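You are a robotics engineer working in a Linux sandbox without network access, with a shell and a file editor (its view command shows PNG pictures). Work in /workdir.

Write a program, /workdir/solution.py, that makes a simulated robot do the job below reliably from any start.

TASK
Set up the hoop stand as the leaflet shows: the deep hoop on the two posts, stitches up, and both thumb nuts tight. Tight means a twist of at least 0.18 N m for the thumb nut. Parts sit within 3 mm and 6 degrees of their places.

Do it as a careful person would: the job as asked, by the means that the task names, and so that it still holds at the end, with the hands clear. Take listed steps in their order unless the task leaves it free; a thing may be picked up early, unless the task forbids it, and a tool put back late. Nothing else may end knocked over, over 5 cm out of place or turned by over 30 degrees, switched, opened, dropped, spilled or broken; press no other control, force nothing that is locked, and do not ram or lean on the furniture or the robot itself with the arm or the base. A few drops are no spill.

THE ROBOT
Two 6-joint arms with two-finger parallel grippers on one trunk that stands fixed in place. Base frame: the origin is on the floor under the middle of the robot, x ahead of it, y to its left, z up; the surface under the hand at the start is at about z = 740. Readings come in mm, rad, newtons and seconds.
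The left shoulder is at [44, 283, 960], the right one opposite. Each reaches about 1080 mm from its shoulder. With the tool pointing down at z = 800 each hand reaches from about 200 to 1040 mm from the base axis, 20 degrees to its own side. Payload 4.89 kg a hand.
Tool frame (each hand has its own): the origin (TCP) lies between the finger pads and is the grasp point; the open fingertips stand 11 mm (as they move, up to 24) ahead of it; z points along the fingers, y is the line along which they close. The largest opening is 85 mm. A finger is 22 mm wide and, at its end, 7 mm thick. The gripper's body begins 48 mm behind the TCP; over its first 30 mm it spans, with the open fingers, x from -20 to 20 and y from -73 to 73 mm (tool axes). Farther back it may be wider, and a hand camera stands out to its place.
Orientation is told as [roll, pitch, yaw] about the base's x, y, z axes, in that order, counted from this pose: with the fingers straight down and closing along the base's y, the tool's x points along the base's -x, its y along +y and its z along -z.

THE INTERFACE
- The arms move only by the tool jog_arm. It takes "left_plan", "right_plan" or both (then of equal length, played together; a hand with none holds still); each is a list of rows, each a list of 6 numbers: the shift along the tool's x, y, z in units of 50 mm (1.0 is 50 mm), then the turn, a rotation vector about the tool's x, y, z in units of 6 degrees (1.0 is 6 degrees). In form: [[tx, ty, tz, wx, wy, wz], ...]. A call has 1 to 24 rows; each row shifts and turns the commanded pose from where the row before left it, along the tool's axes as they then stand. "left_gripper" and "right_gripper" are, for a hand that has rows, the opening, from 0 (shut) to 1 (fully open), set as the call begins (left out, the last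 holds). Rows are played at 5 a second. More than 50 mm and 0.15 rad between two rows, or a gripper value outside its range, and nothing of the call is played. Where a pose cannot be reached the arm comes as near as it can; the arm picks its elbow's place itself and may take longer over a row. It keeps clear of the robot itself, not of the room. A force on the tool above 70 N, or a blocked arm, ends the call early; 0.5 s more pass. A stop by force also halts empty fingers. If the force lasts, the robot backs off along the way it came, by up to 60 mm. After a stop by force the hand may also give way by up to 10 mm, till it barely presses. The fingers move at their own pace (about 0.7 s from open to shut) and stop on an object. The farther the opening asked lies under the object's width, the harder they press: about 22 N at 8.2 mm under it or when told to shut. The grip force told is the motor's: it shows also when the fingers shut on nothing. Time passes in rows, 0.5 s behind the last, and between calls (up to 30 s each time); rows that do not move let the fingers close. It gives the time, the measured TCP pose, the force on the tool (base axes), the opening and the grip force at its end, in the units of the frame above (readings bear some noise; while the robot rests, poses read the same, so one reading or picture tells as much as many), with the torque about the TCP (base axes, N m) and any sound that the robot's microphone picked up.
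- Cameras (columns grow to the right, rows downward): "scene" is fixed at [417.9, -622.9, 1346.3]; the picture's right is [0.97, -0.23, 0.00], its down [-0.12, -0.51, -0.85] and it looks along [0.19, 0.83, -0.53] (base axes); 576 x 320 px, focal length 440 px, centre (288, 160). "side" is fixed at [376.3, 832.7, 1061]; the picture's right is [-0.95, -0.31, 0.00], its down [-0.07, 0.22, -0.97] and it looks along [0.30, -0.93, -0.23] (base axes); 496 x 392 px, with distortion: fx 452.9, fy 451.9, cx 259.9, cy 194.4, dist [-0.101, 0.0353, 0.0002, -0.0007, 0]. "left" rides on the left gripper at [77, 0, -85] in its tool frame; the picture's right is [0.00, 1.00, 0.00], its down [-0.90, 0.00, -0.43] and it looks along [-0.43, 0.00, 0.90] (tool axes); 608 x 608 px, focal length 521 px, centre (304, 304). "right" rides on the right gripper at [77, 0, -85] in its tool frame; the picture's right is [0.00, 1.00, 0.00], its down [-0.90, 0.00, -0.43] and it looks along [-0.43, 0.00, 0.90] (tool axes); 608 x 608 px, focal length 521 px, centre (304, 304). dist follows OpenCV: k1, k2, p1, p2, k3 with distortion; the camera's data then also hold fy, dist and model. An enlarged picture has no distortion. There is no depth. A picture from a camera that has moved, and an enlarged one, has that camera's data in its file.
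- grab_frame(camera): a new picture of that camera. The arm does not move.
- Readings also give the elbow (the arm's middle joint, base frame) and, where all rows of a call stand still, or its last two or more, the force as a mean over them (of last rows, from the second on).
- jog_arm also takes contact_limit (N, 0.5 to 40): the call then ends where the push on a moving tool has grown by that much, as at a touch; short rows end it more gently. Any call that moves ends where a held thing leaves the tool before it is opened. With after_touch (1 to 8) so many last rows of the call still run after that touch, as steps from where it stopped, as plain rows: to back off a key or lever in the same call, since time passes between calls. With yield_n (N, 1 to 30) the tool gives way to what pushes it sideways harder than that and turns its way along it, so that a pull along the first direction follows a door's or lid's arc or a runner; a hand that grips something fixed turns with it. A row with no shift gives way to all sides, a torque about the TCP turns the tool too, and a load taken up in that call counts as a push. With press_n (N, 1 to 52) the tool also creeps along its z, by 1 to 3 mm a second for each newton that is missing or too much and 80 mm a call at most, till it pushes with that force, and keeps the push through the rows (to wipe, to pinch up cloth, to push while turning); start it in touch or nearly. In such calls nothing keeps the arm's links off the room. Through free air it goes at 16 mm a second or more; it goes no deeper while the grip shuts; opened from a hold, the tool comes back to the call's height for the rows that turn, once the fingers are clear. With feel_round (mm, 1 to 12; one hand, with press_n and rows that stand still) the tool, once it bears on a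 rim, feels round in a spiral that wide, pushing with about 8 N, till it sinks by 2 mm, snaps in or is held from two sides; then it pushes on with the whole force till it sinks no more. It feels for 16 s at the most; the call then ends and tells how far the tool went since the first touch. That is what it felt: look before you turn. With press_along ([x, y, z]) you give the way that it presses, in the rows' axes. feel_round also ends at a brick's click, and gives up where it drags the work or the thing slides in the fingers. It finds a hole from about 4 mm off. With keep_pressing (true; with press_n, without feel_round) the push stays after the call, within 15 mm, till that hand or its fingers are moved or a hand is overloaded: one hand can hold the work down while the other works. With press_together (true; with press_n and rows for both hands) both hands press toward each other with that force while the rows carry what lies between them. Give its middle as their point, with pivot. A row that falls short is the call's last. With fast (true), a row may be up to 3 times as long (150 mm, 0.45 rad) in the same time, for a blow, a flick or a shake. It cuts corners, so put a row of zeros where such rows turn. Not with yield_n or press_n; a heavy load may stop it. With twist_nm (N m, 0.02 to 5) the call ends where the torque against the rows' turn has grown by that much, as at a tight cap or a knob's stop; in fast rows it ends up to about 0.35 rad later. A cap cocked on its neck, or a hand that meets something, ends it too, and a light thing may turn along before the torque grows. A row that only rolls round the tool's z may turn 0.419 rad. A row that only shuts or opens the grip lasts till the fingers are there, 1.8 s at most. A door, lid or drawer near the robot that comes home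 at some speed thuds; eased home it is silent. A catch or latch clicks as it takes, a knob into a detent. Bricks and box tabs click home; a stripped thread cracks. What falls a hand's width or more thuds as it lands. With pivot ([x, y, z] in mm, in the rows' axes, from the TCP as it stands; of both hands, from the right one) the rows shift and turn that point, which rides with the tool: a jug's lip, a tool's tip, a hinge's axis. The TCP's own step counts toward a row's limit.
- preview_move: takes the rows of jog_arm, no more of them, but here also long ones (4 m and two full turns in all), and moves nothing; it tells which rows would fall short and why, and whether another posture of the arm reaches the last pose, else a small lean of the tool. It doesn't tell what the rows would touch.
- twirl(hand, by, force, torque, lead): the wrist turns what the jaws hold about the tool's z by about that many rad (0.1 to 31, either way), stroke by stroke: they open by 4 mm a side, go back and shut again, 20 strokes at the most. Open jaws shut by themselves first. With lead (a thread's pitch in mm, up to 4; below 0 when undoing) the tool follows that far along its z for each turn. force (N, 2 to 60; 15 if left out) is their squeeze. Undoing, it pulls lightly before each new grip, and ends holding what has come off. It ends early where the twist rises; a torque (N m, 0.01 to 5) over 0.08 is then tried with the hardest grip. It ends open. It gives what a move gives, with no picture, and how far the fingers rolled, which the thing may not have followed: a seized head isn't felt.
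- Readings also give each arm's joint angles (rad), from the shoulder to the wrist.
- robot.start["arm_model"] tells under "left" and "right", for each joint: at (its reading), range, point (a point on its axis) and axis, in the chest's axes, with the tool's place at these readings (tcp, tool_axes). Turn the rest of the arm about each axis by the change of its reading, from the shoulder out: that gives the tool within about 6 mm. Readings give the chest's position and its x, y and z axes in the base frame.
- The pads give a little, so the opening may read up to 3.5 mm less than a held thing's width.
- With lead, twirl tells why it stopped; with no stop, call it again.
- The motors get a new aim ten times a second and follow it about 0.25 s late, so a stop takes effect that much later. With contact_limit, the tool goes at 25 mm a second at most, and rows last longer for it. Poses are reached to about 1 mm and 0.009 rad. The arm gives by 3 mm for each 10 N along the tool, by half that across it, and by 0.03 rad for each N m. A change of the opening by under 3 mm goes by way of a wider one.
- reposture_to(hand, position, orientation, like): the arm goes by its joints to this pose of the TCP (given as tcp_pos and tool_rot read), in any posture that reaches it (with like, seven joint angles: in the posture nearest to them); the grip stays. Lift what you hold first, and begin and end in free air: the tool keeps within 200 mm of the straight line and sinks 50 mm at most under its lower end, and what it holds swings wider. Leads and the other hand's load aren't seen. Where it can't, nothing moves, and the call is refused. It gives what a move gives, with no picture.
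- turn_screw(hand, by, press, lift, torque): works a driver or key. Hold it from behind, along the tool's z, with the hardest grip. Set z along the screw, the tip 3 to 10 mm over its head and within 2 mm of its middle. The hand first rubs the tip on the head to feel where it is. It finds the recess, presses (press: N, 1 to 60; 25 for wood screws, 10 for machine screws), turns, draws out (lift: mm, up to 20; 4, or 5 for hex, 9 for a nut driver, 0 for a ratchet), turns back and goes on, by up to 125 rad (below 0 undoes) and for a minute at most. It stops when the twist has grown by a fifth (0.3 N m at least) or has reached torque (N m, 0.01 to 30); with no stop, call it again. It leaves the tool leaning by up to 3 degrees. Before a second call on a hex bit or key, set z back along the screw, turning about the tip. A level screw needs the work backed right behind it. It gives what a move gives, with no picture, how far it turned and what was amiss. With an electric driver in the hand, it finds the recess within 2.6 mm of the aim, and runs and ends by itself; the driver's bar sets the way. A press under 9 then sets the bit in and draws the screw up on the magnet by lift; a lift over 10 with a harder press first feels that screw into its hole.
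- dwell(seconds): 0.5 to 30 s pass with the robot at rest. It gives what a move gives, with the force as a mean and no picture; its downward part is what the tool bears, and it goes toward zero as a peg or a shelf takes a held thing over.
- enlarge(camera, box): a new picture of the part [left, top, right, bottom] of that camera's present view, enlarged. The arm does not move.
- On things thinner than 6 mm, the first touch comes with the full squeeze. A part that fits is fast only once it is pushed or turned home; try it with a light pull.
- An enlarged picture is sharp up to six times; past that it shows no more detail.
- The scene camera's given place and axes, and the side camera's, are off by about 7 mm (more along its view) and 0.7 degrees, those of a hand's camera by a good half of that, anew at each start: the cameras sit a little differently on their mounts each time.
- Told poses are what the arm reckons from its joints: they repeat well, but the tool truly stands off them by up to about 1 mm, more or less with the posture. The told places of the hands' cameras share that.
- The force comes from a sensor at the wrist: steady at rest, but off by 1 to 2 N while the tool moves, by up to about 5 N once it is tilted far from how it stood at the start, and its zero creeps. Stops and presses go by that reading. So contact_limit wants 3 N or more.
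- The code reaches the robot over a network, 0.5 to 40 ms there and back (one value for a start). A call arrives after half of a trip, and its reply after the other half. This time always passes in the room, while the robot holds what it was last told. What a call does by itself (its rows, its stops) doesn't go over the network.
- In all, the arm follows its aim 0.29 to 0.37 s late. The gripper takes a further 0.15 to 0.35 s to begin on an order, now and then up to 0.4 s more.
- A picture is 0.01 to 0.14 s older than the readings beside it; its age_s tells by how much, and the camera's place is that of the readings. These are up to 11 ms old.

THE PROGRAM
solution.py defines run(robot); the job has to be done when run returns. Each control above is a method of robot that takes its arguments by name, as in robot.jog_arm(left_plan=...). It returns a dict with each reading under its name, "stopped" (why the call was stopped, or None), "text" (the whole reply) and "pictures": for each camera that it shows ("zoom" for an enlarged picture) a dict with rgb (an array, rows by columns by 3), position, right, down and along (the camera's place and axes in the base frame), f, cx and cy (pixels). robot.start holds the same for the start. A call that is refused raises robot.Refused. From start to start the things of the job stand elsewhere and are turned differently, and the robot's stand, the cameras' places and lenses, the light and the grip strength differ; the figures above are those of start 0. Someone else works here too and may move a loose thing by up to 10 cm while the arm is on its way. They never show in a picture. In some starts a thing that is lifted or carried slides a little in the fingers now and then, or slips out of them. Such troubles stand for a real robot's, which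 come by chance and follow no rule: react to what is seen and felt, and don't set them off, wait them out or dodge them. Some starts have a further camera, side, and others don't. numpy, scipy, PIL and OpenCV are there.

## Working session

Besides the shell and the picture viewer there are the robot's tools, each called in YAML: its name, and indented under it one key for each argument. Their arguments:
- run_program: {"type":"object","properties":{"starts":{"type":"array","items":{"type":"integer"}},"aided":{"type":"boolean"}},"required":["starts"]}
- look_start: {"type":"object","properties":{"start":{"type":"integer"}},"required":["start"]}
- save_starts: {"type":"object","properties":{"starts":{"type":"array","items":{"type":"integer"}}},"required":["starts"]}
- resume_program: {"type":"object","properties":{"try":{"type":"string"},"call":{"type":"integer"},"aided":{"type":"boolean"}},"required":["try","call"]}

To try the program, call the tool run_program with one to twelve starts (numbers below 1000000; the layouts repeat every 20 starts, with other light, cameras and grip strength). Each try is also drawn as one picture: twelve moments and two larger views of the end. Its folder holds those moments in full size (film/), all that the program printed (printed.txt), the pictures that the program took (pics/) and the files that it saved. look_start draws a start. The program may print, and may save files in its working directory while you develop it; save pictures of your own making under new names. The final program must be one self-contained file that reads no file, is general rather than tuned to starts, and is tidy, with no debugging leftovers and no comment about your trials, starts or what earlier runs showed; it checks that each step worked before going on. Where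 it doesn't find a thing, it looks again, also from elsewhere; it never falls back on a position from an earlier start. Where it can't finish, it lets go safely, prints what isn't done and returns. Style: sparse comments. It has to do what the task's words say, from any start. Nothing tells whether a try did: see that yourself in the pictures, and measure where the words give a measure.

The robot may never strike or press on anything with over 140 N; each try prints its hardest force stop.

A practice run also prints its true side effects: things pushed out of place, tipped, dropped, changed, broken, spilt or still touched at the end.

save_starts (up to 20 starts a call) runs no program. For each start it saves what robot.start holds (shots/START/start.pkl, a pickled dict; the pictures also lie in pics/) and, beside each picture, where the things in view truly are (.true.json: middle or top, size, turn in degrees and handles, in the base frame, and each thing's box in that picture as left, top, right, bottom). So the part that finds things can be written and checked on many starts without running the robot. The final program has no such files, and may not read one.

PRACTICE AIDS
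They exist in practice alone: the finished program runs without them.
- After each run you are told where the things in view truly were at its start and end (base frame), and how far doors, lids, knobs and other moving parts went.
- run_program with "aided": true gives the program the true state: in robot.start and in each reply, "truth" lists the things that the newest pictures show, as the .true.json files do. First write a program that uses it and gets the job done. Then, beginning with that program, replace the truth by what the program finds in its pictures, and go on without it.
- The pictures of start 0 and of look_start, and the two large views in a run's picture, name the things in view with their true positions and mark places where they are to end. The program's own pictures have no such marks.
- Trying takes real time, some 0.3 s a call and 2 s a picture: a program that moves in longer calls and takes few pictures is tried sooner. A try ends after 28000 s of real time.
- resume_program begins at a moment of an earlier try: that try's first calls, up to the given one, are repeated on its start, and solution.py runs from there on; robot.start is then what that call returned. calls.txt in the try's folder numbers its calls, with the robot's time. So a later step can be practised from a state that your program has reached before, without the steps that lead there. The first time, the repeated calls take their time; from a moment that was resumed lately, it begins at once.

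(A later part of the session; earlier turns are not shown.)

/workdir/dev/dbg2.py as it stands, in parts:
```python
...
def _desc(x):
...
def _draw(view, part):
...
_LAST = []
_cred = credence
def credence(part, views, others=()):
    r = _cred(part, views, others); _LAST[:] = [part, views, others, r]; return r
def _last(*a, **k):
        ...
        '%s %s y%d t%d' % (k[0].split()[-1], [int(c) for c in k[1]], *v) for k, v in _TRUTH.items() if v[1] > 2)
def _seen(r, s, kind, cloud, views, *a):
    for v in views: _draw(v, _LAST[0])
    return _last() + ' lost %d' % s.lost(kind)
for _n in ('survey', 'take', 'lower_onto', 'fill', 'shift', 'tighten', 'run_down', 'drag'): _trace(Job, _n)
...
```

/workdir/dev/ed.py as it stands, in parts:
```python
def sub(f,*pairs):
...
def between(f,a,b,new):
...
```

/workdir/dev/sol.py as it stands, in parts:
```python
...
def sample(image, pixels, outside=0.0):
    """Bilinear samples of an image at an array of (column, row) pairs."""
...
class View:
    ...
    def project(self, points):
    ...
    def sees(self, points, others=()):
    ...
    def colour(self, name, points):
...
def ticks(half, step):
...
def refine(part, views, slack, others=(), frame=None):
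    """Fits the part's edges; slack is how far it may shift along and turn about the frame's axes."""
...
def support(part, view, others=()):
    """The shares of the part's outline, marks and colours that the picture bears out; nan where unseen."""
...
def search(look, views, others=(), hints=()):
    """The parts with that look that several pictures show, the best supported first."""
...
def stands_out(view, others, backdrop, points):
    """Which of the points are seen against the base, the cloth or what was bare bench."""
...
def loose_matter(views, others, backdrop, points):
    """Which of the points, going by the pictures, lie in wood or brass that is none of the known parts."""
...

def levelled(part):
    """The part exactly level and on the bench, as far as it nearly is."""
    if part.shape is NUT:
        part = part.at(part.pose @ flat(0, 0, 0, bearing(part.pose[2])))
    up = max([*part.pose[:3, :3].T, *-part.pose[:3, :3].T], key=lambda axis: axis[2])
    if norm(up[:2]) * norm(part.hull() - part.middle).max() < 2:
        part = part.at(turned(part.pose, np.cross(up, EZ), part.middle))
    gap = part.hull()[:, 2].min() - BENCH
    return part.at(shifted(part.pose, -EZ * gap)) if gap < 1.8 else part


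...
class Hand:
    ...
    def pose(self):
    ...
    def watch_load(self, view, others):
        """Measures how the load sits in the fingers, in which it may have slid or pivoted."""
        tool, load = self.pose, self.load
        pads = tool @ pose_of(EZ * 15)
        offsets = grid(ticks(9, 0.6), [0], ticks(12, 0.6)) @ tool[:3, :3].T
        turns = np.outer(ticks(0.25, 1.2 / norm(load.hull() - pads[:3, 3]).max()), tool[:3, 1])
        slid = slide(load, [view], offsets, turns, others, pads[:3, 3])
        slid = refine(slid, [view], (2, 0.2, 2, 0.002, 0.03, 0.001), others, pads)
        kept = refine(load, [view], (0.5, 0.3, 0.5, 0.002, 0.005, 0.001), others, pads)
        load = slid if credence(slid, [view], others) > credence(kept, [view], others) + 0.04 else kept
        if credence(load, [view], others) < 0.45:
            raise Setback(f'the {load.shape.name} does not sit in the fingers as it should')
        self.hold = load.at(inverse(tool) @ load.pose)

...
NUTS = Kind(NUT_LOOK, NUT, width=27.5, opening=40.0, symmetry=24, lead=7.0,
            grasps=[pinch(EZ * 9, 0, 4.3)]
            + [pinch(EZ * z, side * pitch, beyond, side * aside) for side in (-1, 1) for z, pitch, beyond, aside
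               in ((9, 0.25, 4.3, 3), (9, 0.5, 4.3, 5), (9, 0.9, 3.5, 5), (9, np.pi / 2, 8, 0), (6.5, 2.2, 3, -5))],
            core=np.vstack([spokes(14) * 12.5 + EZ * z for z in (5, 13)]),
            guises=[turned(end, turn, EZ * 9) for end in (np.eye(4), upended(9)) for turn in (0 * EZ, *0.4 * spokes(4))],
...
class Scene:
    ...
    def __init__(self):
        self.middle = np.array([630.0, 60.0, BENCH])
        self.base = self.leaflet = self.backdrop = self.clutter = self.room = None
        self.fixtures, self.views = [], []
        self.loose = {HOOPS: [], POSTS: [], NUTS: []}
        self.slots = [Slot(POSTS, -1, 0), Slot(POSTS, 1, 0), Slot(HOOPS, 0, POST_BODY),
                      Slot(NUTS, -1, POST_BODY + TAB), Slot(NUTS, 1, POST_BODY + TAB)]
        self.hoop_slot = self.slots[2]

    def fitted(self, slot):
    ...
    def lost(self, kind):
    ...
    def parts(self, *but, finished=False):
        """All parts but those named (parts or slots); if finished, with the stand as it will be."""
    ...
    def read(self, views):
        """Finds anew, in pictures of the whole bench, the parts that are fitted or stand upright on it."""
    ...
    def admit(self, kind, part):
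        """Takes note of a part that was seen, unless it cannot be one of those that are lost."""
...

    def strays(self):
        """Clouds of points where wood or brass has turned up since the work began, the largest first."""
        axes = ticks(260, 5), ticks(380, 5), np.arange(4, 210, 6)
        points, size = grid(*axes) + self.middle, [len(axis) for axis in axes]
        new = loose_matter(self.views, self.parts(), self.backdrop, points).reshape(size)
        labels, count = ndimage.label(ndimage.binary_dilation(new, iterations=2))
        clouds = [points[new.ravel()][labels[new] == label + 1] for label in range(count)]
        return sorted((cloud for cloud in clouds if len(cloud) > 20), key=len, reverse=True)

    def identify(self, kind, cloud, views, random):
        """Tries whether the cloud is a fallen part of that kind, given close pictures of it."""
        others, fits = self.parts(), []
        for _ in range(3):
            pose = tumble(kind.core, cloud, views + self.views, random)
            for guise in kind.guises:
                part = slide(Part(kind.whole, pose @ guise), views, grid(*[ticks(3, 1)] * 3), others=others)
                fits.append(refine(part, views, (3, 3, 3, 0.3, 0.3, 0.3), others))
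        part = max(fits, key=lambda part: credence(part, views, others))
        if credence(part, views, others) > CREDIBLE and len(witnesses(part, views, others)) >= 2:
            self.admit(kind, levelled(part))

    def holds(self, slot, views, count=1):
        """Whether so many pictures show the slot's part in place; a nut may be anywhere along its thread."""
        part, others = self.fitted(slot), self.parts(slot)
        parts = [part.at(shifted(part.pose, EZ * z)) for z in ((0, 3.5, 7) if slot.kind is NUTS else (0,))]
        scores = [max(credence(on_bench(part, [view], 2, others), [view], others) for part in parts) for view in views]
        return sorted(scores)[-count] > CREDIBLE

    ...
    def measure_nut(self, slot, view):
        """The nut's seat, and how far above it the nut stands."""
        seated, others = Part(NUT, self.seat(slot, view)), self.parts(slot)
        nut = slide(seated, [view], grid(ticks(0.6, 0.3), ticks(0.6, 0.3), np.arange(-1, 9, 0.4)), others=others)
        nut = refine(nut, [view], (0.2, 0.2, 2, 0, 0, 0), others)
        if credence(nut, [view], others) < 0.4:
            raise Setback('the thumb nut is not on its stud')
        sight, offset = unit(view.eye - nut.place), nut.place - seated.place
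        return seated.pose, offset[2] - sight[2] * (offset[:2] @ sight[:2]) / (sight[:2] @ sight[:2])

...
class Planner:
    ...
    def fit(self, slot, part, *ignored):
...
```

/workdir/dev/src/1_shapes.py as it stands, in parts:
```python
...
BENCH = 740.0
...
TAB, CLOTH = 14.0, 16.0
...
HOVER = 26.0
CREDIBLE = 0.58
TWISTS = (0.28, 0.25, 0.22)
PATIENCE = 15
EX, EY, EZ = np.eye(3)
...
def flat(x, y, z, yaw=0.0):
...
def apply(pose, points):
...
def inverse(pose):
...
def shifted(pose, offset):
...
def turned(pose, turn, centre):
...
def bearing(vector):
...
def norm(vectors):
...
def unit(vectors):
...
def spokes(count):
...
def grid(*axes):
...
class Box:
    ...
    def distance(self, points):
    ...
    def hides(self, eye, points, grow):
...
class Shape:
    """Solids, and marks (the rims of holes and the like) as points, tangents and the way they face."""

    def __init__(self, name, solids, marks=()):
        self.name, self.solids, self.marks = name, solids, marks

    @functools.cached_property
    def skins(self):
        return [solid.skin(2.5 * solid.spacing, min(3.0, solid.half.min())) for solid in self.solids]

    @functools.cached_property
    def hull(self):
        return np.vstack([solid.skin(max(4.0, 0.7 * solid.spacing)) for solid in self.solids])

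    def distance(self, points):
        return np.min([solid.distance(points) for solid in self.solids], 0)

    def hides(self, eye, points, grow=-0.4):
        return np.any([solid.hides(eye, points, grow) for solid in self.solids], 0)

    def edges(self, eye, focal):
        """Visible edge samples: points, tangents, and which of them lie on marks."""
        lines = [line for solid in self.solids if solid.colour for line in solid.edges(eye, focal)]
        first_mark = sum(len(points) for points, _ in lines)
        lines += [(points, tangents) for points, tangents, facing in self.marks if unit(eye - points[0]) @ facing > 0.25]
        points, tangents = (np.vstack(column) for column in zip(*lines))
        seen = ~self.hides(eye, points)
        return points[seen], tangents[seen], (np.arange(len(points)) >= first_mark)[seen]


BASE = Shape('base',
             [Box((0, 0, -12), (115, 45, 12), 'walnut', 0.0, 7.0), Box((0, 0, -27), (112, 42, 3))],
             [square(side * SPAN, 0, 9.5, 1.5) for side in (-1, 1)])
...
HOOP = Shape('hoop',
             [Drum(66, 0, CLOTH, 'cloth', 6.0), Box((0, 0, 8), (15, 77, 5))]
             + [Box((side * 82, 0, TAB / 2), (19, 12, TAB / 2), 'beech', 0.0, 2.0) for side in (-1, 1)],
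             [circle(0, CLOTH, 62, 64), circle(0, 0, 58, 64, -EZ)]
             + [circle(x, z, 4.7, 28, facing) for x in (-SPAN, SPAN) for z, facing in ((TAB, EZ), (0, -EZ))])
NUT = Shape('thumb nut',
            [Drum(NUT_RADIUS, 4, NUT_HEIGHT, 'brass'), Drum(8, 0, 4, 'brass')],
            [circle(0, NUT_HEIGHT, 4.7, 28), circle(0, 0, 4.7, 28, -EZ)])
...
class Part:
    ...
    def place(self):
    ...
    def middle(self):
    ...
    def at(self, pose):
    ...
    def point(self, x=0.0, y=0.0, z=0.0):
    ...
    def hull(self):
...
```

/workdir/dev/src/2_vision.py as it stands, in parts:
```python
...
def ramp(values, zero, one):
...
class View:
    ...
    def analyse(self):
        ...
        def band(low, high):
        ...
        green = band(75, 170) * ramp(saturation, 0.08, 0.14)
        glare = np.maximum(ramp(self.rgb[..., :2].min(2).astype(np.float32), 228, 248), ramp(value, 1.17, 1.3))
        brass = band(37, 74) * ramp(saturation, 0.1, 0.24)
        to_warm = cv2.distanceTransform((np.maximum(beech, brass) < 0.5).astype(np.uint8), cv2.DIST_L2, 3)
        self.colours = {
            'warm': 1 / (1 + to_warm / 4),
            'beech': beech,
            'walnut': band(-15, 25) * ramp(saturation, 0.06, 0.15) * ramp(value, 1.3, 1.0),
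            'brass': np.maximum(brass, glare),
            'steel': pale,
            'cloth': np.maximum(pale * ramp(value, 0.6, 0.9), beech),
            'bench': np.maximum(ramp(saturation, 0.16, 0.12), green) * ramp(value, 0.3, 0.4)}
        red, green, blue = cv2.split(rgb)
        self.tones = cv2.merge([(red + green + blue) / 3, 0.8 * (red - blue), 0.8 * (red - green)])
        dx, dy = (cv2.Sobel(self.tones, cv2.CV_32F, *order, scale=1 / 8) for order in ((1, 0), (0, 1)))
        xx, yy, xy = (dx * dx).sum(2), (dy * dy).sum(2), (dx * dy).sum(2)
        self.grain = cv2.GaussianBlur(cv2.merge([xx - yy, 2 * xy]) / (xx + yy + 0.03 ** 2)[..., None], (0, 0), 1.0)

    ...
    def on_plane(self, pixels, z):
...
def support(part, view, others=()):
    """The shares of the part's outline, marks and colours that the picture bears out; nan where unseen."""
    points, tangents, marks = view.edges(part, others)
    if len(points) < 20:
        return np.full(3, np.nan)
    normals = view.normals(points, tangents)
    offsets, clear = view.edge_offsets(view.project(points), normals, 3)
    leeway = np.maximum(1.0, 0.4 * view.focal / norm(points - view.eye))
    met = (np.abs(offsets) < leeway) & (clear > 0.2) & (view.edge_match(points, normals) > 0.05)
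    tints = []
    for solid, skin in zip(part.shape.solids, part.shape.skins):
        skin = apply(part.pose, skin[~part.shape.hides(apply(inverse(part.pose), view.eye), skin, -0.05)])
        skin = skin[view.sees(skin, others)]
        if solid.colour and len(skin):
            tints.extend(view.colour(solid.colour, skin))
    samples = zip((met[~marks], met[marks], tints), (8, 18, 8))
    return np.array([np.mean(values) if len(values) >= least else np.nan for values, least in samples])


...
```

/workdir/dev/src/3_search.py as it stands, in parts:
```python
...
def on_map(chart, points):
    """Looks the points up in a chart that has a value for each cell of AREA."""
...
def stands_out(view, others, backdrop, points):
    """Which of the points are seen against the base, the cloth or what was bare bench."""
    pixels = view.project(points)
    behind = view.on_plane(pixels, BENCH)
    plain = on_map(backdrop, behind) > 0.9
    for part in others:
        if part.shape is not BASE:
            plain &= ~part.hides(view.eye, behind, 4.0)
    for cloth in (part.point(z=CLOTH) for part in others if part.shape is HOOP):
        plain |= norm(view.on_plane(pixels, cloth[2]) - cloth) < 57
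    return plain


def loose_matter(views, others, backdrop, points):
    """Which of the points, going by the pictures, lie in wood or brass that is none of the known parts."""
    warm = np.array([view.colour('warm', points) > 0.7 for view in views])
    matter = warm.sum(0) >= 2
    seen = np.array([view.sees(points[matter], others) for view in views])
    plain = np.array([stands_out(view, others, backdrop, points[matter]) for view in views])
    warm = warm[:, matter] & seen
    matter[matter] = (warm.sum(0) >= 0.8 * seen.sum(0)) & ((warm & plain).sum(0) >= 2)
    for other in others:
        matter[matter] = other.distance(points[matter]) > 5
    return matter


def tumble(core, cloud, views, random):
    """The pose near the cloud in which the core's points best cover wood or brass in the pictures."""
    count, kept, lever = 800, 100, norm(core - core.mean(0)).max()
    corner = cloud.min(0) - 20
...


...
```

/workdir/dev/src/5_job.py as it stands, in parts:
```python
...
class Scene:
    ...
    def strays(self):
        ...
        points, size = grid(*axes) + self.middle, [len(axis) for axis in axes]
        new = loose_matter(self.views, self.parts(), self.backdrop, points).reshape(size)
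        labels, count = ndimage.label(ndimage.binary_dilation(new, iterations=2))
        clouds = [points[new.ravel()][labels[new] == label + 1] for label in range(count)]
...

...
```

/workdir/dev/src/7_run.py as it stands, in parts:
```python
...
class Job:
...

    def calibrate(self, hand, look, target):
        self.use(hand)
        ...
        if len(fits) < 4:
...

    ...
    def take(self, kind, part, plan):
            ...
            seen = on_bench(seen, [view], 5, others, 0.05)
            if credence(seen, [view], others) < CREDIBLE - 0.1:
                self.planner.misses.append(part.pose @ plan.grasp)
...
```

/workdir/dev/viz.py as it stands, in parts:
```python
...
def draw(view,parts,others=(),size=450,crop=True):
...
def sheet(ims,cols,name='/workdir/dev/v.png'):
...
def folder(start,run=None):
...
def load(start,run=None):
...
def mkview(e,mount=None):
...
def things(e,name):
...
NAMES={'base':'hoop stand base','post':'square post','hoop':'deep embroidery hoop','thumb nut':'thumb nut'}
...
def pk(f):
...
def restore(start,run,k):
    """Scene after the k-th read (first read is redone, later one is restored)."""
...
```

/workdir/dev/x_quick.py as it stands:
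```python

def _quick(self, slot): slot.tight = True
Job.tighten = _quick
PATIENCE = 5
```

```bash
cd /workdir/dev; cat > /tmp/e.py <<'E'
import sys; sys.path.insert(0,'.')
from ed import *
sub('1_shapes.py','CREDIBLE = 0.58\n','CREDIBLE, PLAUSIBLE = 0.58, 0.42\n')
between('2_vision.py','def credence(','def calibrate(','''def evidence(part, views, others=()):
    """Each kind of support, averaged over the pictures that show it."""
    table = np.array([support(part, view, others) for view in views])
    kinds = [column[np.isfinite(column)].mean() for column in table.T if np.isfinite(column).any()]
    return np.array(kinds if len(kinds) >= 2 else [0.0])


def credence(part, views, others=()):
    return evidence(part, views, others).min()


def witnesses(part, views, others=(), least=CREDIBLE):
    """The pictures that show the part, give or take the cameras' errors."""
    return [view for view in views
            if credence(refine(part, [view], (0.5, 0.5, 0.5, 0, 0, 0), others), [view], others) > least]


''')
between('3_search.py','def levelled(',None,'''def levelled(part):
    """The part turned onto its nearest side."""
    if part.shape is NUT:
        part = part.at(part.pose @ flat(0, 0, 0, bearing(part.pose[2])))
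    up = max([*part.pose[:3, :3].T, *-part.pose[:3, :3].T], key=lambda axis: axis[2])
    return part.at(turned(part.pose, unit(np.cross(up, EZ)) * np.arccos(min(up[2], 1)), part.middle))
''')
between('5_job.py','                fits.append(refine(part, views, (3, 3, 3, 0.3','    def holds(','''                part = refine(part, views, (3, 3, 3, 0.3, 0.3, 0.3), others)
                fits += [(0.0, part), (0.02, refine(levelled(part), views, (3, 3, 3, 0, 0, 0.3), others))]
        score, part = max(((bonus + evidence(part, views, others).mean(), part) for bonus, part in fits),
                          key=lambda fit: fit[0])
        if score > CREDIBLE + 0.06 and len(witnesses(part, views, others, PLAUSIBLE)) >= 2:
            gap = part.hull()[:, 2].min() - BENCH
            self.admit(kind, part.at(shifted(part.pose, -EZ * gap)) if gap < 1.8 else part)

''')
sub('5_job.py','others) < 0.4:','others) < PLAUSIBLE:')
sub('4_hands.py','others) < 0.45:','others) < PLAUSIBLE:')
sub('7_run.py','others) < CREDIBLE - 0.1:','others) < PLAUSIBLE:')
s=open('dbg2.py').read()
s=s.replace('''def _seen(r, s, kind, cloud, views, *a):
    for v in views: _draw(v, _LAST[0])
    return _last() + ' lost %d' % s.lost(kind)''','''_EV = []
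_evid = evidence
def evidence(part, views, others=()):
    r = _evid(part, views, others)
    if len(views) == 5: _EV.append((r.mean(), part, r))
    return r
def _seen(r, s, kind, cloud, views, *a):
    _, part, ev = max(_EV[-6 * len(kind.guises):], key=lambda e: e[0]); _EV.clear()
    for v in views: _draw(v, part)
    return '%s %s %s lost %d' % (_desc(views[0]), _desc(part), ev.round(2), s.lost(kind))''')
open('dbg2.py','w').write(s)
E
python3 /tmp/e.py; sh build.sh dev/dbg.py dev/dbg2.py dev/x_quick.py
cat > t11.py <<'E'
# re-run every identify of a run offline
from viz import *
import sol,re,warnings;warnings.simplefilter('ignore')
EV=[];ev0=sol.evidence
def ev(p,v,o=()):
    r=ev0(p,v,o)
    if len(v)==5: EV.append((r.mean(),p,r))
    return r
sol.evidence=ev
for arg in sys.argv[1:]:
    st,run,*ks=map(int,arg.split(':'));k=-1;todo={}
    for l in open(folder(st,run)+'/log.txt'):
        if l.startswith('< read'): k+=1
        if l.startswith('< identify'): todo.setdefault(k,int(re.search(r'v(\d+)',l).group(1)))
    for k in ks or todo:
        sc,pl,L,last=restore(st,run,k);cl=sc.strays()
        if not cl: print(arg,k,'no cloud');continue
        V=[mkview(e) for e in L[last+1:last+6]]
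        for kind in filter(sc.lost,sc.loose):
            EV.clear();n=sc.lost(kind);t=time.time();sc.identify(kind,cl[0],V,np.random.default_rng(k));EV.sort(key=lambda e:-e[0]);_,p,r=EV[0]
            alt=[e for e in EV if e[1].pose[:3,2]@p.pose[:3,2]<0.5][:1]
            print(st,k,kind.name,'found' if sc.lost(kind)<n else 'NO',p.middle.round(),p.pose[:3,2],r,'alt',[e[2] for e in alt],'%.0fs'%(time.time()-t),[(x['centre'],x['tilt']) for x in things(L[last+3],NAMES[kind.name]) if norm(x['centre']-p.middle)<30])
E
export OMP_NUM_THREADS=1; (python3 t11.py 13:17:1:2:3:4:5:8:12 > /tmp/a.txt & python3 t11.py 9:16 11:16 12:16 7:15 8:15 2:14 > /tmp/b.txt; wait); cat /tmp/a.txt /tmp/b.txt | cut -c1-200 | head -50
```

```text
13 1 thumb nut found [ 560.00 -110.00  753.00] [ 0.41 -0.91  0.01] [0.74 0.61 0.89] alt [array([0.50, 0.40, 0.82])] 8s [([560.0, -108.0, 753.0], 90)]
13 2 thumb nut found [542.00 -39.00 754.00] [-1.00 -0.00 -0.00] [0.80 0.54 0.93] alt [array([0.60, 0.30, 0.85])] 8s [([544.0, -39.0, 753.0], 90)]
13 3 thumb nut found [542.00 -39.00 753.00] [-1.00 -0.01 -0.00] [0.72 0.50 0.92] alt [array([0.53, 0.32, 0.83])] 7s [([544.0, -39.0, 753.0], 90)]
13 4 thumb nut found [542.00 -39.00 753.00] [-1.00 -0.00 -0.01] [0.86 0.55 0.95] alt [array([0.62, 0.32, 0.85])] 7s [([544.0, -39.0, 753.0], 90)]
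13 5 thumb nut found [542.00 -39.00 753.00] [-1.00 -0.00 -0.00] [0.77 0.48 0.95] alt [array([0.56, 0.32, 0.85])] 7s [([544.0, -39.0, 753.0], 90)]
13 8 thumb nut found [542.00 -39.00 754.00] [-1.00 -0.00 -0.00] [0.74 0.57 0.94] alt [array([0.36, 0.54, 0.91])] 8s [([544.0, -39.0, 753.0], 90)]
13 12 thumb nut found [542.00 -39.00 753.00] [-1.00  0.00 -0.00] [0.73 0.52 0.95] alt [array([0.55, 0.34, 0.85])] 7s [([544.0, -39.0, 753.0], 90)]
9 2 post found [580.00  -4.00 782.00] [0.68 0.73 0.00] [0.92 0.97] alt [array([0.50, 0.85])] 12s [([582.0, -4.0, 782.0], 90)]
11 4 hoop found [694.00 149.00 762.00] [-0.17 -0.15 -0.97] [0.88 0.91 0.98] alt [array([0.76, 0.72, 0.98])] 8s [([689.0, 147.0, 764.0], 167)]
11 6 thumb nut NO [713.00  33.00 877.00] [0.67 0.36 0.65] [0.38 0.61 0.01] alt [array([0.36, 0.39, 0.01])] 7s []
11 7 thumb nut NO [717.00  21.00 877.00] [-0.93 -0.04 -0.37] [0.42 0.36 0.02] alt [array([0.31, 0.43, 0.03])] 7s []
11 8 thumb nut NO [718.00   8.00 879.00] [-0.90  0.09 -0.43] [0.31 0.64 0.11] alt [array([0.30, 0.57, 0.15])] 6s []
11 9 thumb nut NO [718.00  24.00 876.00] [0.90 0.10 0.43] [0.36 0.71 0.02] alt [array([0.37, 0.46, 0.02])] 7s []
12 1 post found [650.00 107.00 782.00] [ 1.00 -0.07  0.00] [0.89 0.99] alt [array([0.52, 0.85])] 12s [([651.0, 107.0, 782.0], 90)]
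12 2 post found [754.00  77.00 752.00] [-0.09 -1.00  0.00] [0.92 0.95] alt [array([0.51, 0.91])] 11s [([755.0, 76.0, 752.0], 90)]
7 1 post found [581.00 -48.00 752.00] [0.55 0.84 0.00] [0.88 0.94] alt [array([0.54, 0.88])] 11s [([582.0, -47.0, 752.0], 90)]
7 2 post found [582.00 -47.00 752.00] [0.54 0.84 0.00] [0.79 0.92] alt [array([0.42, 0.78])] 10s [([582.0, -47.0, 752.0], 90)]
7 3 post found [581.00 -48.00 752.00] [0.55 0.84 0.00] [0.89 0.94] alt [array([0.54, 0.88])] 11s [([582.0, -47.0, 752.0], 90)]
7 4 post found [581.00 -47.00 752.00] [0.55 0.84 0.00] [0.86 0.91] alt [array([0.47, 0.82])] 12s [([582.0, -47.0, 752.0], 90)]
7 5 post found [581.00 -48.00 752.00] [ 0.54  0.84 -0.00] [0.83 0.97] alt [array([0.58, 0.95])] 11s [([582.0, -47.0, 752.0], 90)]
7 6 post found [581.00 -48.00 752.00] [ 0.55  0.84 -0.00] [0.88 0.95] alt [array([0.52, 0.88])] 11s [([582.0, -47.0, 752.0], 90)]
7 7 post found [581.00 -48.00 752.00] [0.55 0.84 0.00] [0.86 0.93] alt [array([0.50, 0.88])] 11s [([582.0, -47.0, 752.0], 90)]
8:15 1 no cloud
8:15 2 no cloud
8:15 3 no cloud
8 4 post NO [443.00  13.00 740.00] [ 0.12 -0.25  0.96] [0.16 0.53] alt [array([0.11, 0.55])] 8s []
8:15 5 no cloud
8 6 post NO [642.00 370.00 823.00] [-0.16 -0.22  0.96] [0.16 0.55] alt [array([0.16, 0.46])] 8s []
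```

```bash
cd /workdir/dev; export OMP_NUM_THREADS=1; cat > t12.py <<'E'
from viz import *
import warnings;warnings.simplefilter('ignore')
ims=[]
for arg in sys.argv[1:]:
  st,run,*ks=map(int,arg.split(':'))
  for k in ks:
    sc,pl,L,last=restore(st,run,k);cl=sc.strays()
    T={(tuple(x['centre']),x['tilt']) for e in L[last-7:last+1] for x in things(e,'thumb nut')}
    print(k,[int(s.filled) for s in sc.slots],[(len(c),c.mean(0).round().tolist()) for c in cl],T,[p.middle for p in sc.loose[NUTS]],'foot',sc.leaflet.place[0].round())
    for c,t in T:
        if any(norm(p.middle-c)<8 for p in sc.parts() if p.shape is NUT): continue
        P=grid(*[ticks(10,5)]*2,[-3,3])+c;o=sc.parts()
        print('  ',c,'seen',[int(v.sees(P,o).sum()) for v in sc.views],'warm',[int((v.colour('warm',P)>.7).sum()) for v in sc.views],'plain',[int(stands_out(v,o,sc.backdrop,P).sum()) for v in sc.views],'matter',loose_matter(sc.views,o,sc.backdrop,P).sum())
        if k==ks[0]: ims+=[draw(v,[Part(NUT,flat(*c[:2],c[2]-7))],size=170) for v in sc.views]
if ims: sheet(ims,8)
E
python3 t12.py 11:16:7:8:9
```

```text
7 [1, 1, 1, 0, 0] [(97, [696.0, -8.0, 892.0])] {((704.0, -38.0, 876.0), 0), ((773.0, -224.0, 747.0), 180)} [] foot 785.0
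   (704.0, -38.0, 876.0) seen [0, 0, 50, 0, 50, 50, 50, 36] warm [0, 50, 50, 12, 50, 49, 50, 46] plain [3, 1, 5, 0, 2, 3, 3, 1] matter 3
   (773.0, -224.0, 747.0) seen [0, 0, 0, 0, 0, 0, 0, 26] warm [0, 0, 0, 0, 0, 0, 0, 38] plain [26, 28, 24, 23, 18, 19, 22, 17] matter 0
8 [1, 1, 1, 0, 0] [(57, [710.0, 19.0, 902.0])] {((704.0, -38.0, 876.0), 0), ((773.0, -224.0, 747.0), 180)} [] foot 785.0
   (704.0, -38.0, 876.0) seen [50, 0, 0, 50, 0, 0, 0, 0] warm [49, 0, 0, 50, 0, 50, 6, 0] plain [4, 4, 1, 1, 4, 1, 4, 1] matter 0
   (773.0, -224.0, 747.0) seen [0, 0, 0, 8, 0, 0, 0, 0] warm [10, 0, 0, 23, 0, 0, 0, 0] plain [20, 23, 25, 13, 27, 29, 24, 18] matter 0
9 [1, 1, 1, 0, 0] [(186, [694.0, -0.0, 899.0])] {((704.0, -38.0, 876.0), 0), ((773.0, -224.0, 747.0), 180)} [] foot 785.0
   (704.0, -38.0, 876.0) seen [0, 50, 42, 50, 50, 4, 6, 11] warm [0, 50, 44, 50, 50, 9, 31, 50] plain [4, 4, 4, 0, 2, 1, 1, 1] matter 0
   (773.0, -224.0, 747.0) seen [0, 26, 0, 0, 50, 0, 0, 0] warm [0, 49, 0, 0, 50, 0, 0, 0] plain [25, 19, 26, 21, 17, 19, 20, 20] matter 2
```

View /workdir/dev/v.png

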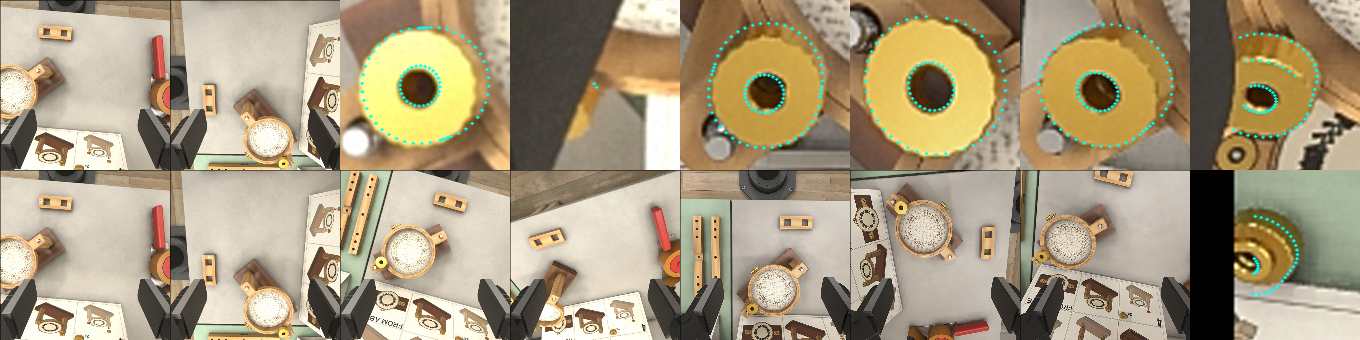

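```bash
cd /workdir/dev; export OMP_NUM_THREADS=1; cat > t13.py <<'E'
from viz import *
import warnings;warnings.simplefilter('ignore')
def ring(p,V,z):
    out=[]
    for r in (58,59,60,61):
        P=apply(p.pose,spokes(64)*r+EZ*z);x=[v.colour('steel',P[v.sees(P)]).mean() for v in V if v.sees(P).sum()>12];out.append('%.2f-%.2f'%(min(x),max(x)))
    return out
def hue(v,P):
    t=sample(v.tones,v.project(P));m,rb,rg=t.T;rb=rb/.8;rg=rg/.8;r=m+(rb+rg)/3
    return cv2.cvtColor(np.float32([np.c_[r,r-rg,r-rb]]),cv2.COLOR_RGB2HSV)[0]
for st,run in ((2,14),(3,14),(4,14),(5,14),(6,14),(7,15),(8,15),(9,16),(10,16),(11,16),(12,16),(13,17),(14,17)):
    try: L=load(st,run);S=pk(folder(st,run)+'/states.pkl')[0]
    except FileNotFoundError: continue
    V=[mkview(L[i]) for i in S['views']];h=Part(HOOP,S['loose']['hoop'][0][1])
    def hs(P):
        a=np.vstack([hue(v,P[v.sees(P)]) for v in V if v.sees(P).any()]);return np.percentile(a[:,0],[5,25,50,75,95]).round().astype(int).tolist(),round(float(np.median(a[:,1])),2)
    print(st,ring(h,V,16),'nut',hs(np.vstack([apply(p,spokes(20)*9+EZ*14) for n,p in S['loose']['thumb nut']])),'tab',hs(apply(h.pose,grid([-97,-79,-73,73,79,97],[-8,0,8],[14]))))
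for k in (6,7,8):
    sc,pl,L,last=restore(11,16,k);print('flipped',ring(sc.fitted(sc.hoop_slot),sc.views,16))
E
python3 t13.py
```

```text
7 ['1.00-1.00', '1.00-1.00', '1.00-1.00', '1.00-1.00'] nut ([48, 57, 63, 76, 196], 0.33) tab ([31, 33, 34, 35, 39], 0.39)
8 ['1.00-1.00', '1.00-1.00', '1.00-1.00', '0.88-1.00'] nut ([44, 48, 64, 169, 211], 0.33) tab ([31, 32, 33, 34, 38], 0.38)
9 ['1.00-1.00', '1.00-1.00', '1.00-1.00', '0.97-1.00'] nut ([41, 43, 44, 52, 215], 0.61) tab ([31, 33, 34, 35, 43], 0.39)
10 ['1.00-1.00', '1.00-1.00', '1.00-1.00', '0.97-1.00'] nut ([43, 44, 46, 53, 205], 0.56) tab ([32, 32, 33, 35, 37], 0.4)
11 ['1.00-1.00', '1.00-1.00', '1.00-1.00', '0.94-1.00'] nut ([42, 46, 69, 80, 218], 0.27) tab ([31, 33, 34, 36, 45], 0.39)
12 ['1.00-1.00', '1.00-1.00', '1.00-1.00', '0.97-1.00'] nut ([43, 44, 46, 64, 209], 0.58) tab ([32, 33, 34, 35, 41], 0.41)
13 ['1.00-1.00', '1.00-1.00', '0.97-1.00', '0.86-1.00'] nut ([45, 48, 67, 77, 200], 0.34) tab ([31, 33, 34, 36, 43], 0.4)
14 ['1.00-1.00', '1.00-1.00', '1.00-1.00', '0.96-1.00'] nut ([43, 48, 56, 139, 233], 0.48) tab ([32, 33, 35, 44, 63], 0.38)
flipped ['0.06-1.00', '0.01-0.89', '0.00-0.32', '0.00-0.03']
flipped ['0.00-0.33', '0.00-0.27', '0.00-0.13', '0.00-0.01']
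flipped ['0.02-0.62', '0.00-0.30', '0.00-0.20', '0.00-0.08']
```

```bash
cd /workdir/dev; export OMP_NUM_THREADS=1; cat > /tmp/e.py <<'E'
import sys; sys.path.insert(0,'.')
from ed import *
sub('1_shapes.py','''    """Solids, and marks (the rims of holes and the like) as points, tangents and the way they face."""

    def __init__(self, name, solids, marks=()):
        self.name, self.solids, self.marks = name, solids, marks
''','''    """Solids, marks (rims of holes: points, tangents, facing) and patches (points, colour, facing)."""

    def __init__(self, name, solids, marks=(), patches=()):
        self.name, self.solids, self.marks, self.patches = name, solids, marks, patches
''','''for z, facing in ((TAB, EZ), (0, -EZ))])''','''for z, facing in ((TAB, EZ), (0, -EZ))],
             [(spokes(64) * 60 + EZ * CLOTH, 'steel', EZ), (spokes(64) * 61, 'beech', -EZ)])''')
sub('2_vision.py','''outline, marks and colours that the picture bears out; nan where unseen."""''','''outline, marks, colours and patches that the picture bears out; nan where unseen."""''',
'np.full(3, np.nan)','np.full(4, np.nan)','''    tints = []
''','''    eye, tints, patches = apply(inverse(part.pose), view.eye), [], []
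''','hides(apply(inverse(part.pose), view.eye), skin, -0.05)','hides(eye, skin, -0.05)',
'''    samples = zip((met[~marks], met[marks], tints), (8, 18, 8))
''','''    for patch, colour, facing in part.shape.patches:
        patch = apply(part.pose, patch[unit(eye - patch) @ facing > 0.5])
        if len(patch):
            patches.extend(view.colour(colour, patch)[view.sees(patch, others)])
    samples = zip((met[~marks], met[marks], tints, patches), (8, 18, 8, 12))
''',"""            'brass': np.maximum(brass, glare),
""","""            'brass': np.maximum(brass, glare),
            'yellow': cv2.dilate(band(43, 74) * ramp(saturation, 0.18, 0.28), None),
""")
between('3_search.py','def loose_matter(','def tumble(','''def loose_matter(views, others, backdrop, points):
    """Which of the points, going by the pictures, lie in wood or brass that is none of the known parts."""
    warm = np.array([view.colour('warm', points) > 0.7 for view in views])
    matter = warm.sum(0) >= 2
    seen = np.array([view.sees(points[matter], others) for view in views])
    telling = np.array([stands_out(view, others, backdrop, points[matter]) for view in views])
    warm = warm[:, matter] & seen
    matter[matter] = (warm.sum(0) >= 0.8 * seen.sum(0)) & ((warm & telling).sum(0) >= 2)
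    for other in others:
        matter[matter] = other.distance(points[matter]) > 4
    return matter


''')
sub('3_search.py','''"""Which of the points are seen against the base, the cloth or what was bare bench."""''','''"""Which of the points look yellow, or are seen against the base, the cloth or what was bare bench."""''',
'''    return plain
''','''    return plain | (view.colour('yellow', points) > 0.6)
''')
sub('5_job.py','''        new = loose_matter(self.views, self.parts(), self.backdrop, points).reshape(size)
''','''        new = apply(inverse(self.leaflet.pose), points)[:, 0] < 25
        new[new] = loose_matter(self.views, self.parts(), self.backdrop, points[new])
        new = new.reshape(size)
''')
E
python3 /tmp/e.py; sh build.sh dev/dbg.py dev/dbg2.py dev/x_quick.py; (python3 t12.py 11:16:0:6:7:8:9 13:17:0:1:2:6 > /tmp/a.txt & python3 t12.py 14:17:0:2:4 12:16:0:1:3 9:16:0:2 7:15:0:1 8:15:0:1 > /tmp/b.txt; wait); cat /tmp/a.txt /tmp/b.txt | sed -e 's/\.0\([],)]\)/\1/g' -e 's/, /,/g' -e 's/ seen.*matter/ matter/' -e 's/\[array.*foot/foot/' | cut -c1-260
```

```text
0 [0,0,0,0,0] [(212,[570,-161,759]),(45,[563,237,771]),(43,[513,129,771]),(32,[819,-60,796])] {((517,131,747),0),((448,-120,747),0)} foot 785.0
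6 [1,1,1,0,0] [(421,[591,-152,788]),(360,[689,-23,893]),(68,[479,109,772]),(63,[612,73,884])] {((704,-38,876),0),((448,-120,747),0)} foot 785.0
   (704,-38,876) matter 36
7 [1,1,1,0,0] [(593,[576,-162,781]),(360,[690,-26,897]),(21,[821,-62,793])] {((704,-38,876),0),((773,-224,747),180)} [] foot 785.0
   (704,-38,876) matter 34
   (773,-224,747) matter 0
8 [1,1,1,0,0] [(123,[706,-10,892]),(81,[604,-159,751]),(34,[614,12,913])] {((704,-38,876),0),((773,-224,747),180)} [] foot 785.0
   (704,-38,876) matter 29
   (773,-224,747) matter 0
9 [1,1,1,0,0] [(377,[583,-164,774]),(377,[690,-14,896]),(40,[768,-216,751])] {((704,-38,876),0),((773,-224,747),180)} [] foot 785.0
   (704,-38,876) matter 33
   (773,-224,747) matter 18
0 [0,0,0,0,0] [(95,[565,-251,751]),(47,[550,-86,768]),(21,[531,158,767])] {((553,-91,747),0),((467,-111,747),0)} foot 774.0
1 [1,1,0,0,0] [(103,[559,-109,759]),(83,[478,-8,769]),(81,[571,-252,750])] {((560,-108,753),90),((467,-111,747),0)} foot 774.0
   (560,-108,753) matter 35
2 [1,1,1,0,0] [(137,[479,-6,771]),(116,[567,-257,753]),(79,[542,-38,757]),(22,[530,-216,844])] {((544,-39,753),90),((466,-109,747),0)} foot 774.0
   (544,-39,753) matter 28
6 [1,1,1,1,0] [(230,[535,-255,784]),(137,[472,-5,772]),(77,[543,-38,757]),(39,[637,-135,891]),(25,[624,24,878]),(23,[485,-273,823])] {((544,-39,753),90),((644,-146,876),0)} [] foot 774.0
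   (544,-39,753) matter 28
0 [0,0,0,0,0] [(65,[818,211,772]),(63,[679,208,769]),(45,[786,-164,825]),(37,[755,-94,768]),(31,[812,-207,750]),(24,[1003,153,855])] {((759,-102,747),0),((621,258,747),0)} foot 924.0
2 [1,1,1,1,0] [(294,[625,44,775]),(35,[702,35,888]),(32,[820,-205,760]),(26,[832,62,890]),(23,[1003,153,855])] {((759,-102,747),0),((697,31,876),0)} foot 924.0
4 [1,1,1,1,1] [(261,[627,42,775]),(226,[812,-192,787]),(65,[859,71,894]),(35,[999,153,856]),(28,[708,41,886])] {((869,69,876),0),((697,32,876),0)} [] foot 924.0
0 [0,0,0,0,0] [(107,[660,-155,753]),(87,[804,-37,771]),(32,[559,-12,768])] {((813,-44,747),0),((557,-16,747),0)} foot 875.0
1 [1,0,0,0,0] [(967,[635,109,796]),(165,[648,-159,761]),(86,[804,-37,771]),(33,[622,247,769]),(22,[559,-12,769])] {((813,-44,747),0),((557,-16,747),0)} foot 875.0
3 [1,1,0,0,0] [(110,[657,-155,753]),(91,[804,-37,771]),(30,[558,-13,768]),(21,[611,-108,874])] {((813,-44,747),0),((556,-16,747),0)} foot 875.0
0 [0,0,0,0,0] [(291,[529,-166,759]),(54,[675,8,767]),(26,[754,-71,797]),(21,[737,-24,775])] {((683,6,747),0),((551,76,747),0)} foot 724.0
2 [1,0,0,0,0] [(949,[576,-5,801]),(518,[527,-160,775]),(84,[751,-45,790]),(43,[674,9,766]),(34,[480,212,770]),(32,[427,131,768]),(25,[571,266,764])] {((683,6,747),0),((551,76,747),0)} foot 724.0
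0 [0,0,0,0,0] [(270,[640,-260,774]),(32,[900,101,856]),(30,[868,-69,797]),(23,[868,-162,797])] {((526,-101,747),0),((588,13,747),0)} foot 824.0
1 [0,0,0,0,0] [(1059,[571,-47,778]),(258,[626,-250,784]),(52,[717,-295,756]),(34,[866,-69,799]),(25,[867,-162,798]),(24,[902,105,854])] {((526,-101,747),0),((588,13,747),0)} foot 824.0
0 [0,0,0,0,0] [(82,[600,-250,753]),(36,[504,-163,771]),(34,[808,-160,790]),(29,[812,-69,796])] {((464,-3,747),0),((499,-172,747),0)} foot 825.0
1 [0,0,0,0,0] [(80,[602,-250,754]),(41,[503,-163,770]),(30,[807,-160,793]),(27,[812,-68,796])] {((464,-3,747),0),((499,-172,747),0)} foot 825.0
```

```bash
cd /workdir/dev; export OMP_NUM_THREADS=1; cat > /tmp/e.py <<'E'
import sys; sys.path.insert(0,'.')
from ed import *
sub('2_vision.py',"""            'yellow': cv2.dilate(band(43, 74) * ramp(saturation, 0.18, 0.28), None),
""","""            'yellow': cv2.dilate(cv2.erode(band(42, 68) * ramp(saturation, 0.2, 0.3), np.ones((4, 4))), np.ones((10, 10))),
""")
between('3_search.py','    plain = on_map(backdrop, behind) > 0.9','def loose_matter','''    plain, yellow = on_map(backdrop, behind) > 0.9, view.colour('yellow', points) > 0.6
    for part in others:
        clear = ~part.hides(view.eye, behind, 4.0)
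        plain &= clear | (part.shape is BASE)
        yellow &= clear | (part.shape is not NUT)
    for cloth in (part.point(z=CLOTH) for part in others if part.shape is HOOP):
        plain |= norm(view.on_plane(pixels, cloth[2]) - cloth) < 57
    return plain | yellow


''')
sub('5_job.py','''        new = apply(inverse(self.leaflet.pose), points)[:, 0] < 25
''','''        new = apply(inverse(self.leaflet.pose), points)[:, 0] < np.where(points[:, 2] < BENCH + 25, 25, -15)
''')
E
python3 /tmp/e.py; sh build.sh dev/dbg.py dev/dbg2.py dev/x_quick.py; (python3 t12.py 11:16:0:6:7:8:9 13:17:0:1:2:6 > /tmp/a.txt & python3 t12.py 14:17:0:2:4 12:16:0:1:3 9:16:0:2 7:15:0:1 8:15:0:1 > /tmp/b.txt; wait); cat /tmp/a.txt /tmp/b.txt | sed -e 's/\.0\([],)]\)/\1/g' -e 's/, /,/g' -e 's/ seen.*matter/ matter/' -e 's/ {.*//' | cut -c1-260
```

```text
0 [0,0,0,0,0] [(54,[561,237,771]),(52,[482,-171,760])]
6 [1,1,1,0,0] [(375,[689,-24,893]),(98,[480,95,772]),(45,[611,77,883]),(30,[485,-174,753])]
   (704,-38,876) matter 36
7 [1,1,1,0,0] [(377,[692,-26,898]),(127,[493,-167,776]),(24,[615,75,880])]
   (704,-38,876) matter 35
   (773,-224,747) matter 0
8 [1,1,1,0,0] [(163,[705,-17,890]),(35,[482,110,766])]
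   (704,-38,876) matter 33
   (773,-224,747) matter 0
9 [1,1,1,0,0] [(404,[688,-14,896]),(55,[769,-217,751]),(26,[596,-160,773])]
   (704,-38,876) matter 34
   (773,-224,747) matter 26
0 [0,0,0,0,0] [(31,[536,159,767])]
1 [1,1,0,0,0] [(103,[559,-109,759]),(75,[479,7,769]),(34,[536,159,769])]
   (560,-108,753) matter 35
2 [1,1,1,0,0] [(105,[479,-2,770]),(79,[542,-38,757])]
   (544,-39,753) matter 28
6 [1,1,1,1,0] [(106,[473,-23,773]),(77,[543,-38,757]),(31,[626,25,879]),(30,[475,36,770])]
   (544,-39,753) matter 28
0 [0,0,0,0,0] [(92,[824,211,772]),(56,[677,210,769])]
2 [1,1,1,1,0] [(271,[625,44,775]),(26,[838,61,885])]
4 [1,1,1,1,1] [(225,[825,-202,778]),(208,[626,40,773])]
0 [0,0,0,0,0] [(33,[622,247,768]),(26,[591,-169,765]),(21,[675,-170,753])]
1 [1,0,0,0,0] [(988,[634,110,795]),(74,[628,-171,759]),(51,[623,248,771])]
3 [1,1,0,0,0] [(27,[592,-169,764]),(21,[574,48,770])]
0 [0,0,0,0,0] [(24,[777,191,864]),(21,[478,215,765])]
2 [1,0,0,0,0] [(949,[576,-5,801]),(50,[428,119,766]),(36,[478,215,770])]
0 [0,0,0,0,0] [(26,[879,95,873])]
1 [0,0,0,0,0] [(924,[575,-52,770]),(22,[879,97,872])]
0 [0,0,0,0,0] [(59,[808,-160,793]),(30,[809,-67,798])]
1 [0,0,0,0,0] [(40,[808,-161,795]),(32,[812,-66,796])]
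```

```bash
cd /workdir/dev; export OMP_NUM_THREADS=1; cat > /tmp/e.py <<'E'
import sys; sys.path.insert(0,'.')
from ed import *
between('3_search.py','def loose_matter(','def tumble(','''def loose_matter(views, others, backdrop, points):
    """How surely each point, going by the pictures, lies in wood or brass that is none of the known parts."""
    warm = np.array([view.colour('warm', points) > 0.7 for view in views])
    likely, surety = warm.sum(0) >= 2, np.zeros(len(points))
    for other in others:
        likely[likely] = other.distance(points[likely]) > 4
    seen = np.array([view.sees(points[likely], others) for view in views])
    warm = warm[:, likely] & seen
    telling = (warm & [stands_out(view, others, backdrop, points[likely]) for view in views]).sum(0)
    surety[likely] = ((warm.sum(0) >= 0.8 * seen.sum(0)) & (telling >= 2)) * telling / (seen.sum(0) + 1)
    return surety


''')
between('5_job.py','    def strays(','    def identify(','''    def strays(self):
        """Clouds of points where wood or brass has turned up since the work began, the likeliest first."""
        axes = ticks(280, 5), ticks(440, 5), np.arange(4, 210, 6)
        points, size = grid(*axes) + self.middle, [len(axis) for axis in axes]
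        in_front = apply(inverse(self.leaflet.pose), points)[:, 0] < np.where(points[:, 2] < BENCH + 25, 25, -15)
        surety = np.zeros(len(points))
        surety[in_front] = loose_matter(self.views, self.parts(), self.backdrop, points[in_front])
        labels, count = ndimage.label(ndimage.binary_dilation(surety.reshape(size) > 0, iterations=2))
        clouds = []
        for label in range(1, count + 1):
            within = (labels.ravel() == label) & (surety > 0)
            if within.sum() > 20:
                visits = sum(norm(points[within].mean(0) - place) < 35 for place in self.visited)
                clouds.append((np.sort(surety[within])[-60:].sum() / (1 + visits), points[within]))
        return [cloud for _, cloud in sorted(clouds, key=lambda pair: -pair[0])]

''')
sub('5_job.py','self.fixtures, self.views = [], []','self.fixtures, self.views, self.visited = [], [], []')
E
python3 /tmp/e.py; sh build.sh dev/dbg.py dev/dbg2.py dev/x_quick.py; sed -i 's/        return \[cloud for _, cloud in sorted(clouds/        print(sorted([round(c[0]) for c in clouds])[::-1],end=" ")\n&/' sol.py; (python3 t12.py 11:16:6:7:8:9 13:17:1:2:6 > /tmp/a.txt & time python3 t12.py 14:17:2:4 12:16:1:2 9:16:2 7:15:1 8:15:1 > /tmp/b.txt; wait); cat /tmp/a.txt /tmp/b.txt | grep -v seen | sed -e 's/\.0\([],)]\)/\1/g' -e 's/, /,/g' -e 's/ {.*//' | cut -c1-260
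```

```text
[51,16,14,13] 6 [1,1,1,0,0] [(375,[689,-24,893]),(98,[480,95,772]),(30,[485,-174,753]),(45,[611,77,883])]
[50,30,7] 7 [1,1,1,0,0] [(377,[692,-26,898]),(127,[493,-167,776]),(24,[615,75,880])]
[41,9] 8 [1,1,1,0,0] [(163,[705,-17,890]),(35,[482,110,766])]
[47,37,9] 9 [1,1,1,0,0] [(404,[688,-14,896]),(55,[769,-217,751]),(26,[596,-160,773])]
[53,18,13] 1 [1,1,0,0,0] [(103,[559,-109,759]),(75,[479,7,769]),(34,[536,159,769])]
[53,20] 2 [1,1,1,0,0] [(79,[542,-38,757]),(105,[479,-2,770])]
[53,21,10,8] 6 [1,1,1,1,0] [(77,[543,-38,757]),(106,[473,-23,773]),(30,[475,36,770]),(31,[626,25,879])]
[22,11] 2 [1,1,1,1,0] [(271,[625,44,775]),(26,[838,61,885])]
[40,22] 4 [1,1,1,1,1] [(225,[825,-202,778]),(208,[626,40,773])]
[53,39,14] 1 [1,0,0,0,0] [(988,[634,110,795]),(74,[628,-171,759]),(51,[623,248,771])]
[53,13,9,9] 2 [1,0,0,0,0] [(782,[753,86,762]),(50,[622,247,773]),(27,[576,136,770]),(21,[707,321,767])]
[53,14,9] 2 [1,0,0,0,0] [(949,[576,-5,801]),(50,[428,119,766]),(36,[478,215,770])]
[53,9] 1 [0,0,0,0,0] [(924,[575,-52,770]),(22,[879,97,872])]
[19,12] 1 [0,0,0,0,0] [(40,[808,-161,795]),(32,[812,-66,796])]
real	1m9.143s
user	1m28.382s
sys	0m1.936s
```

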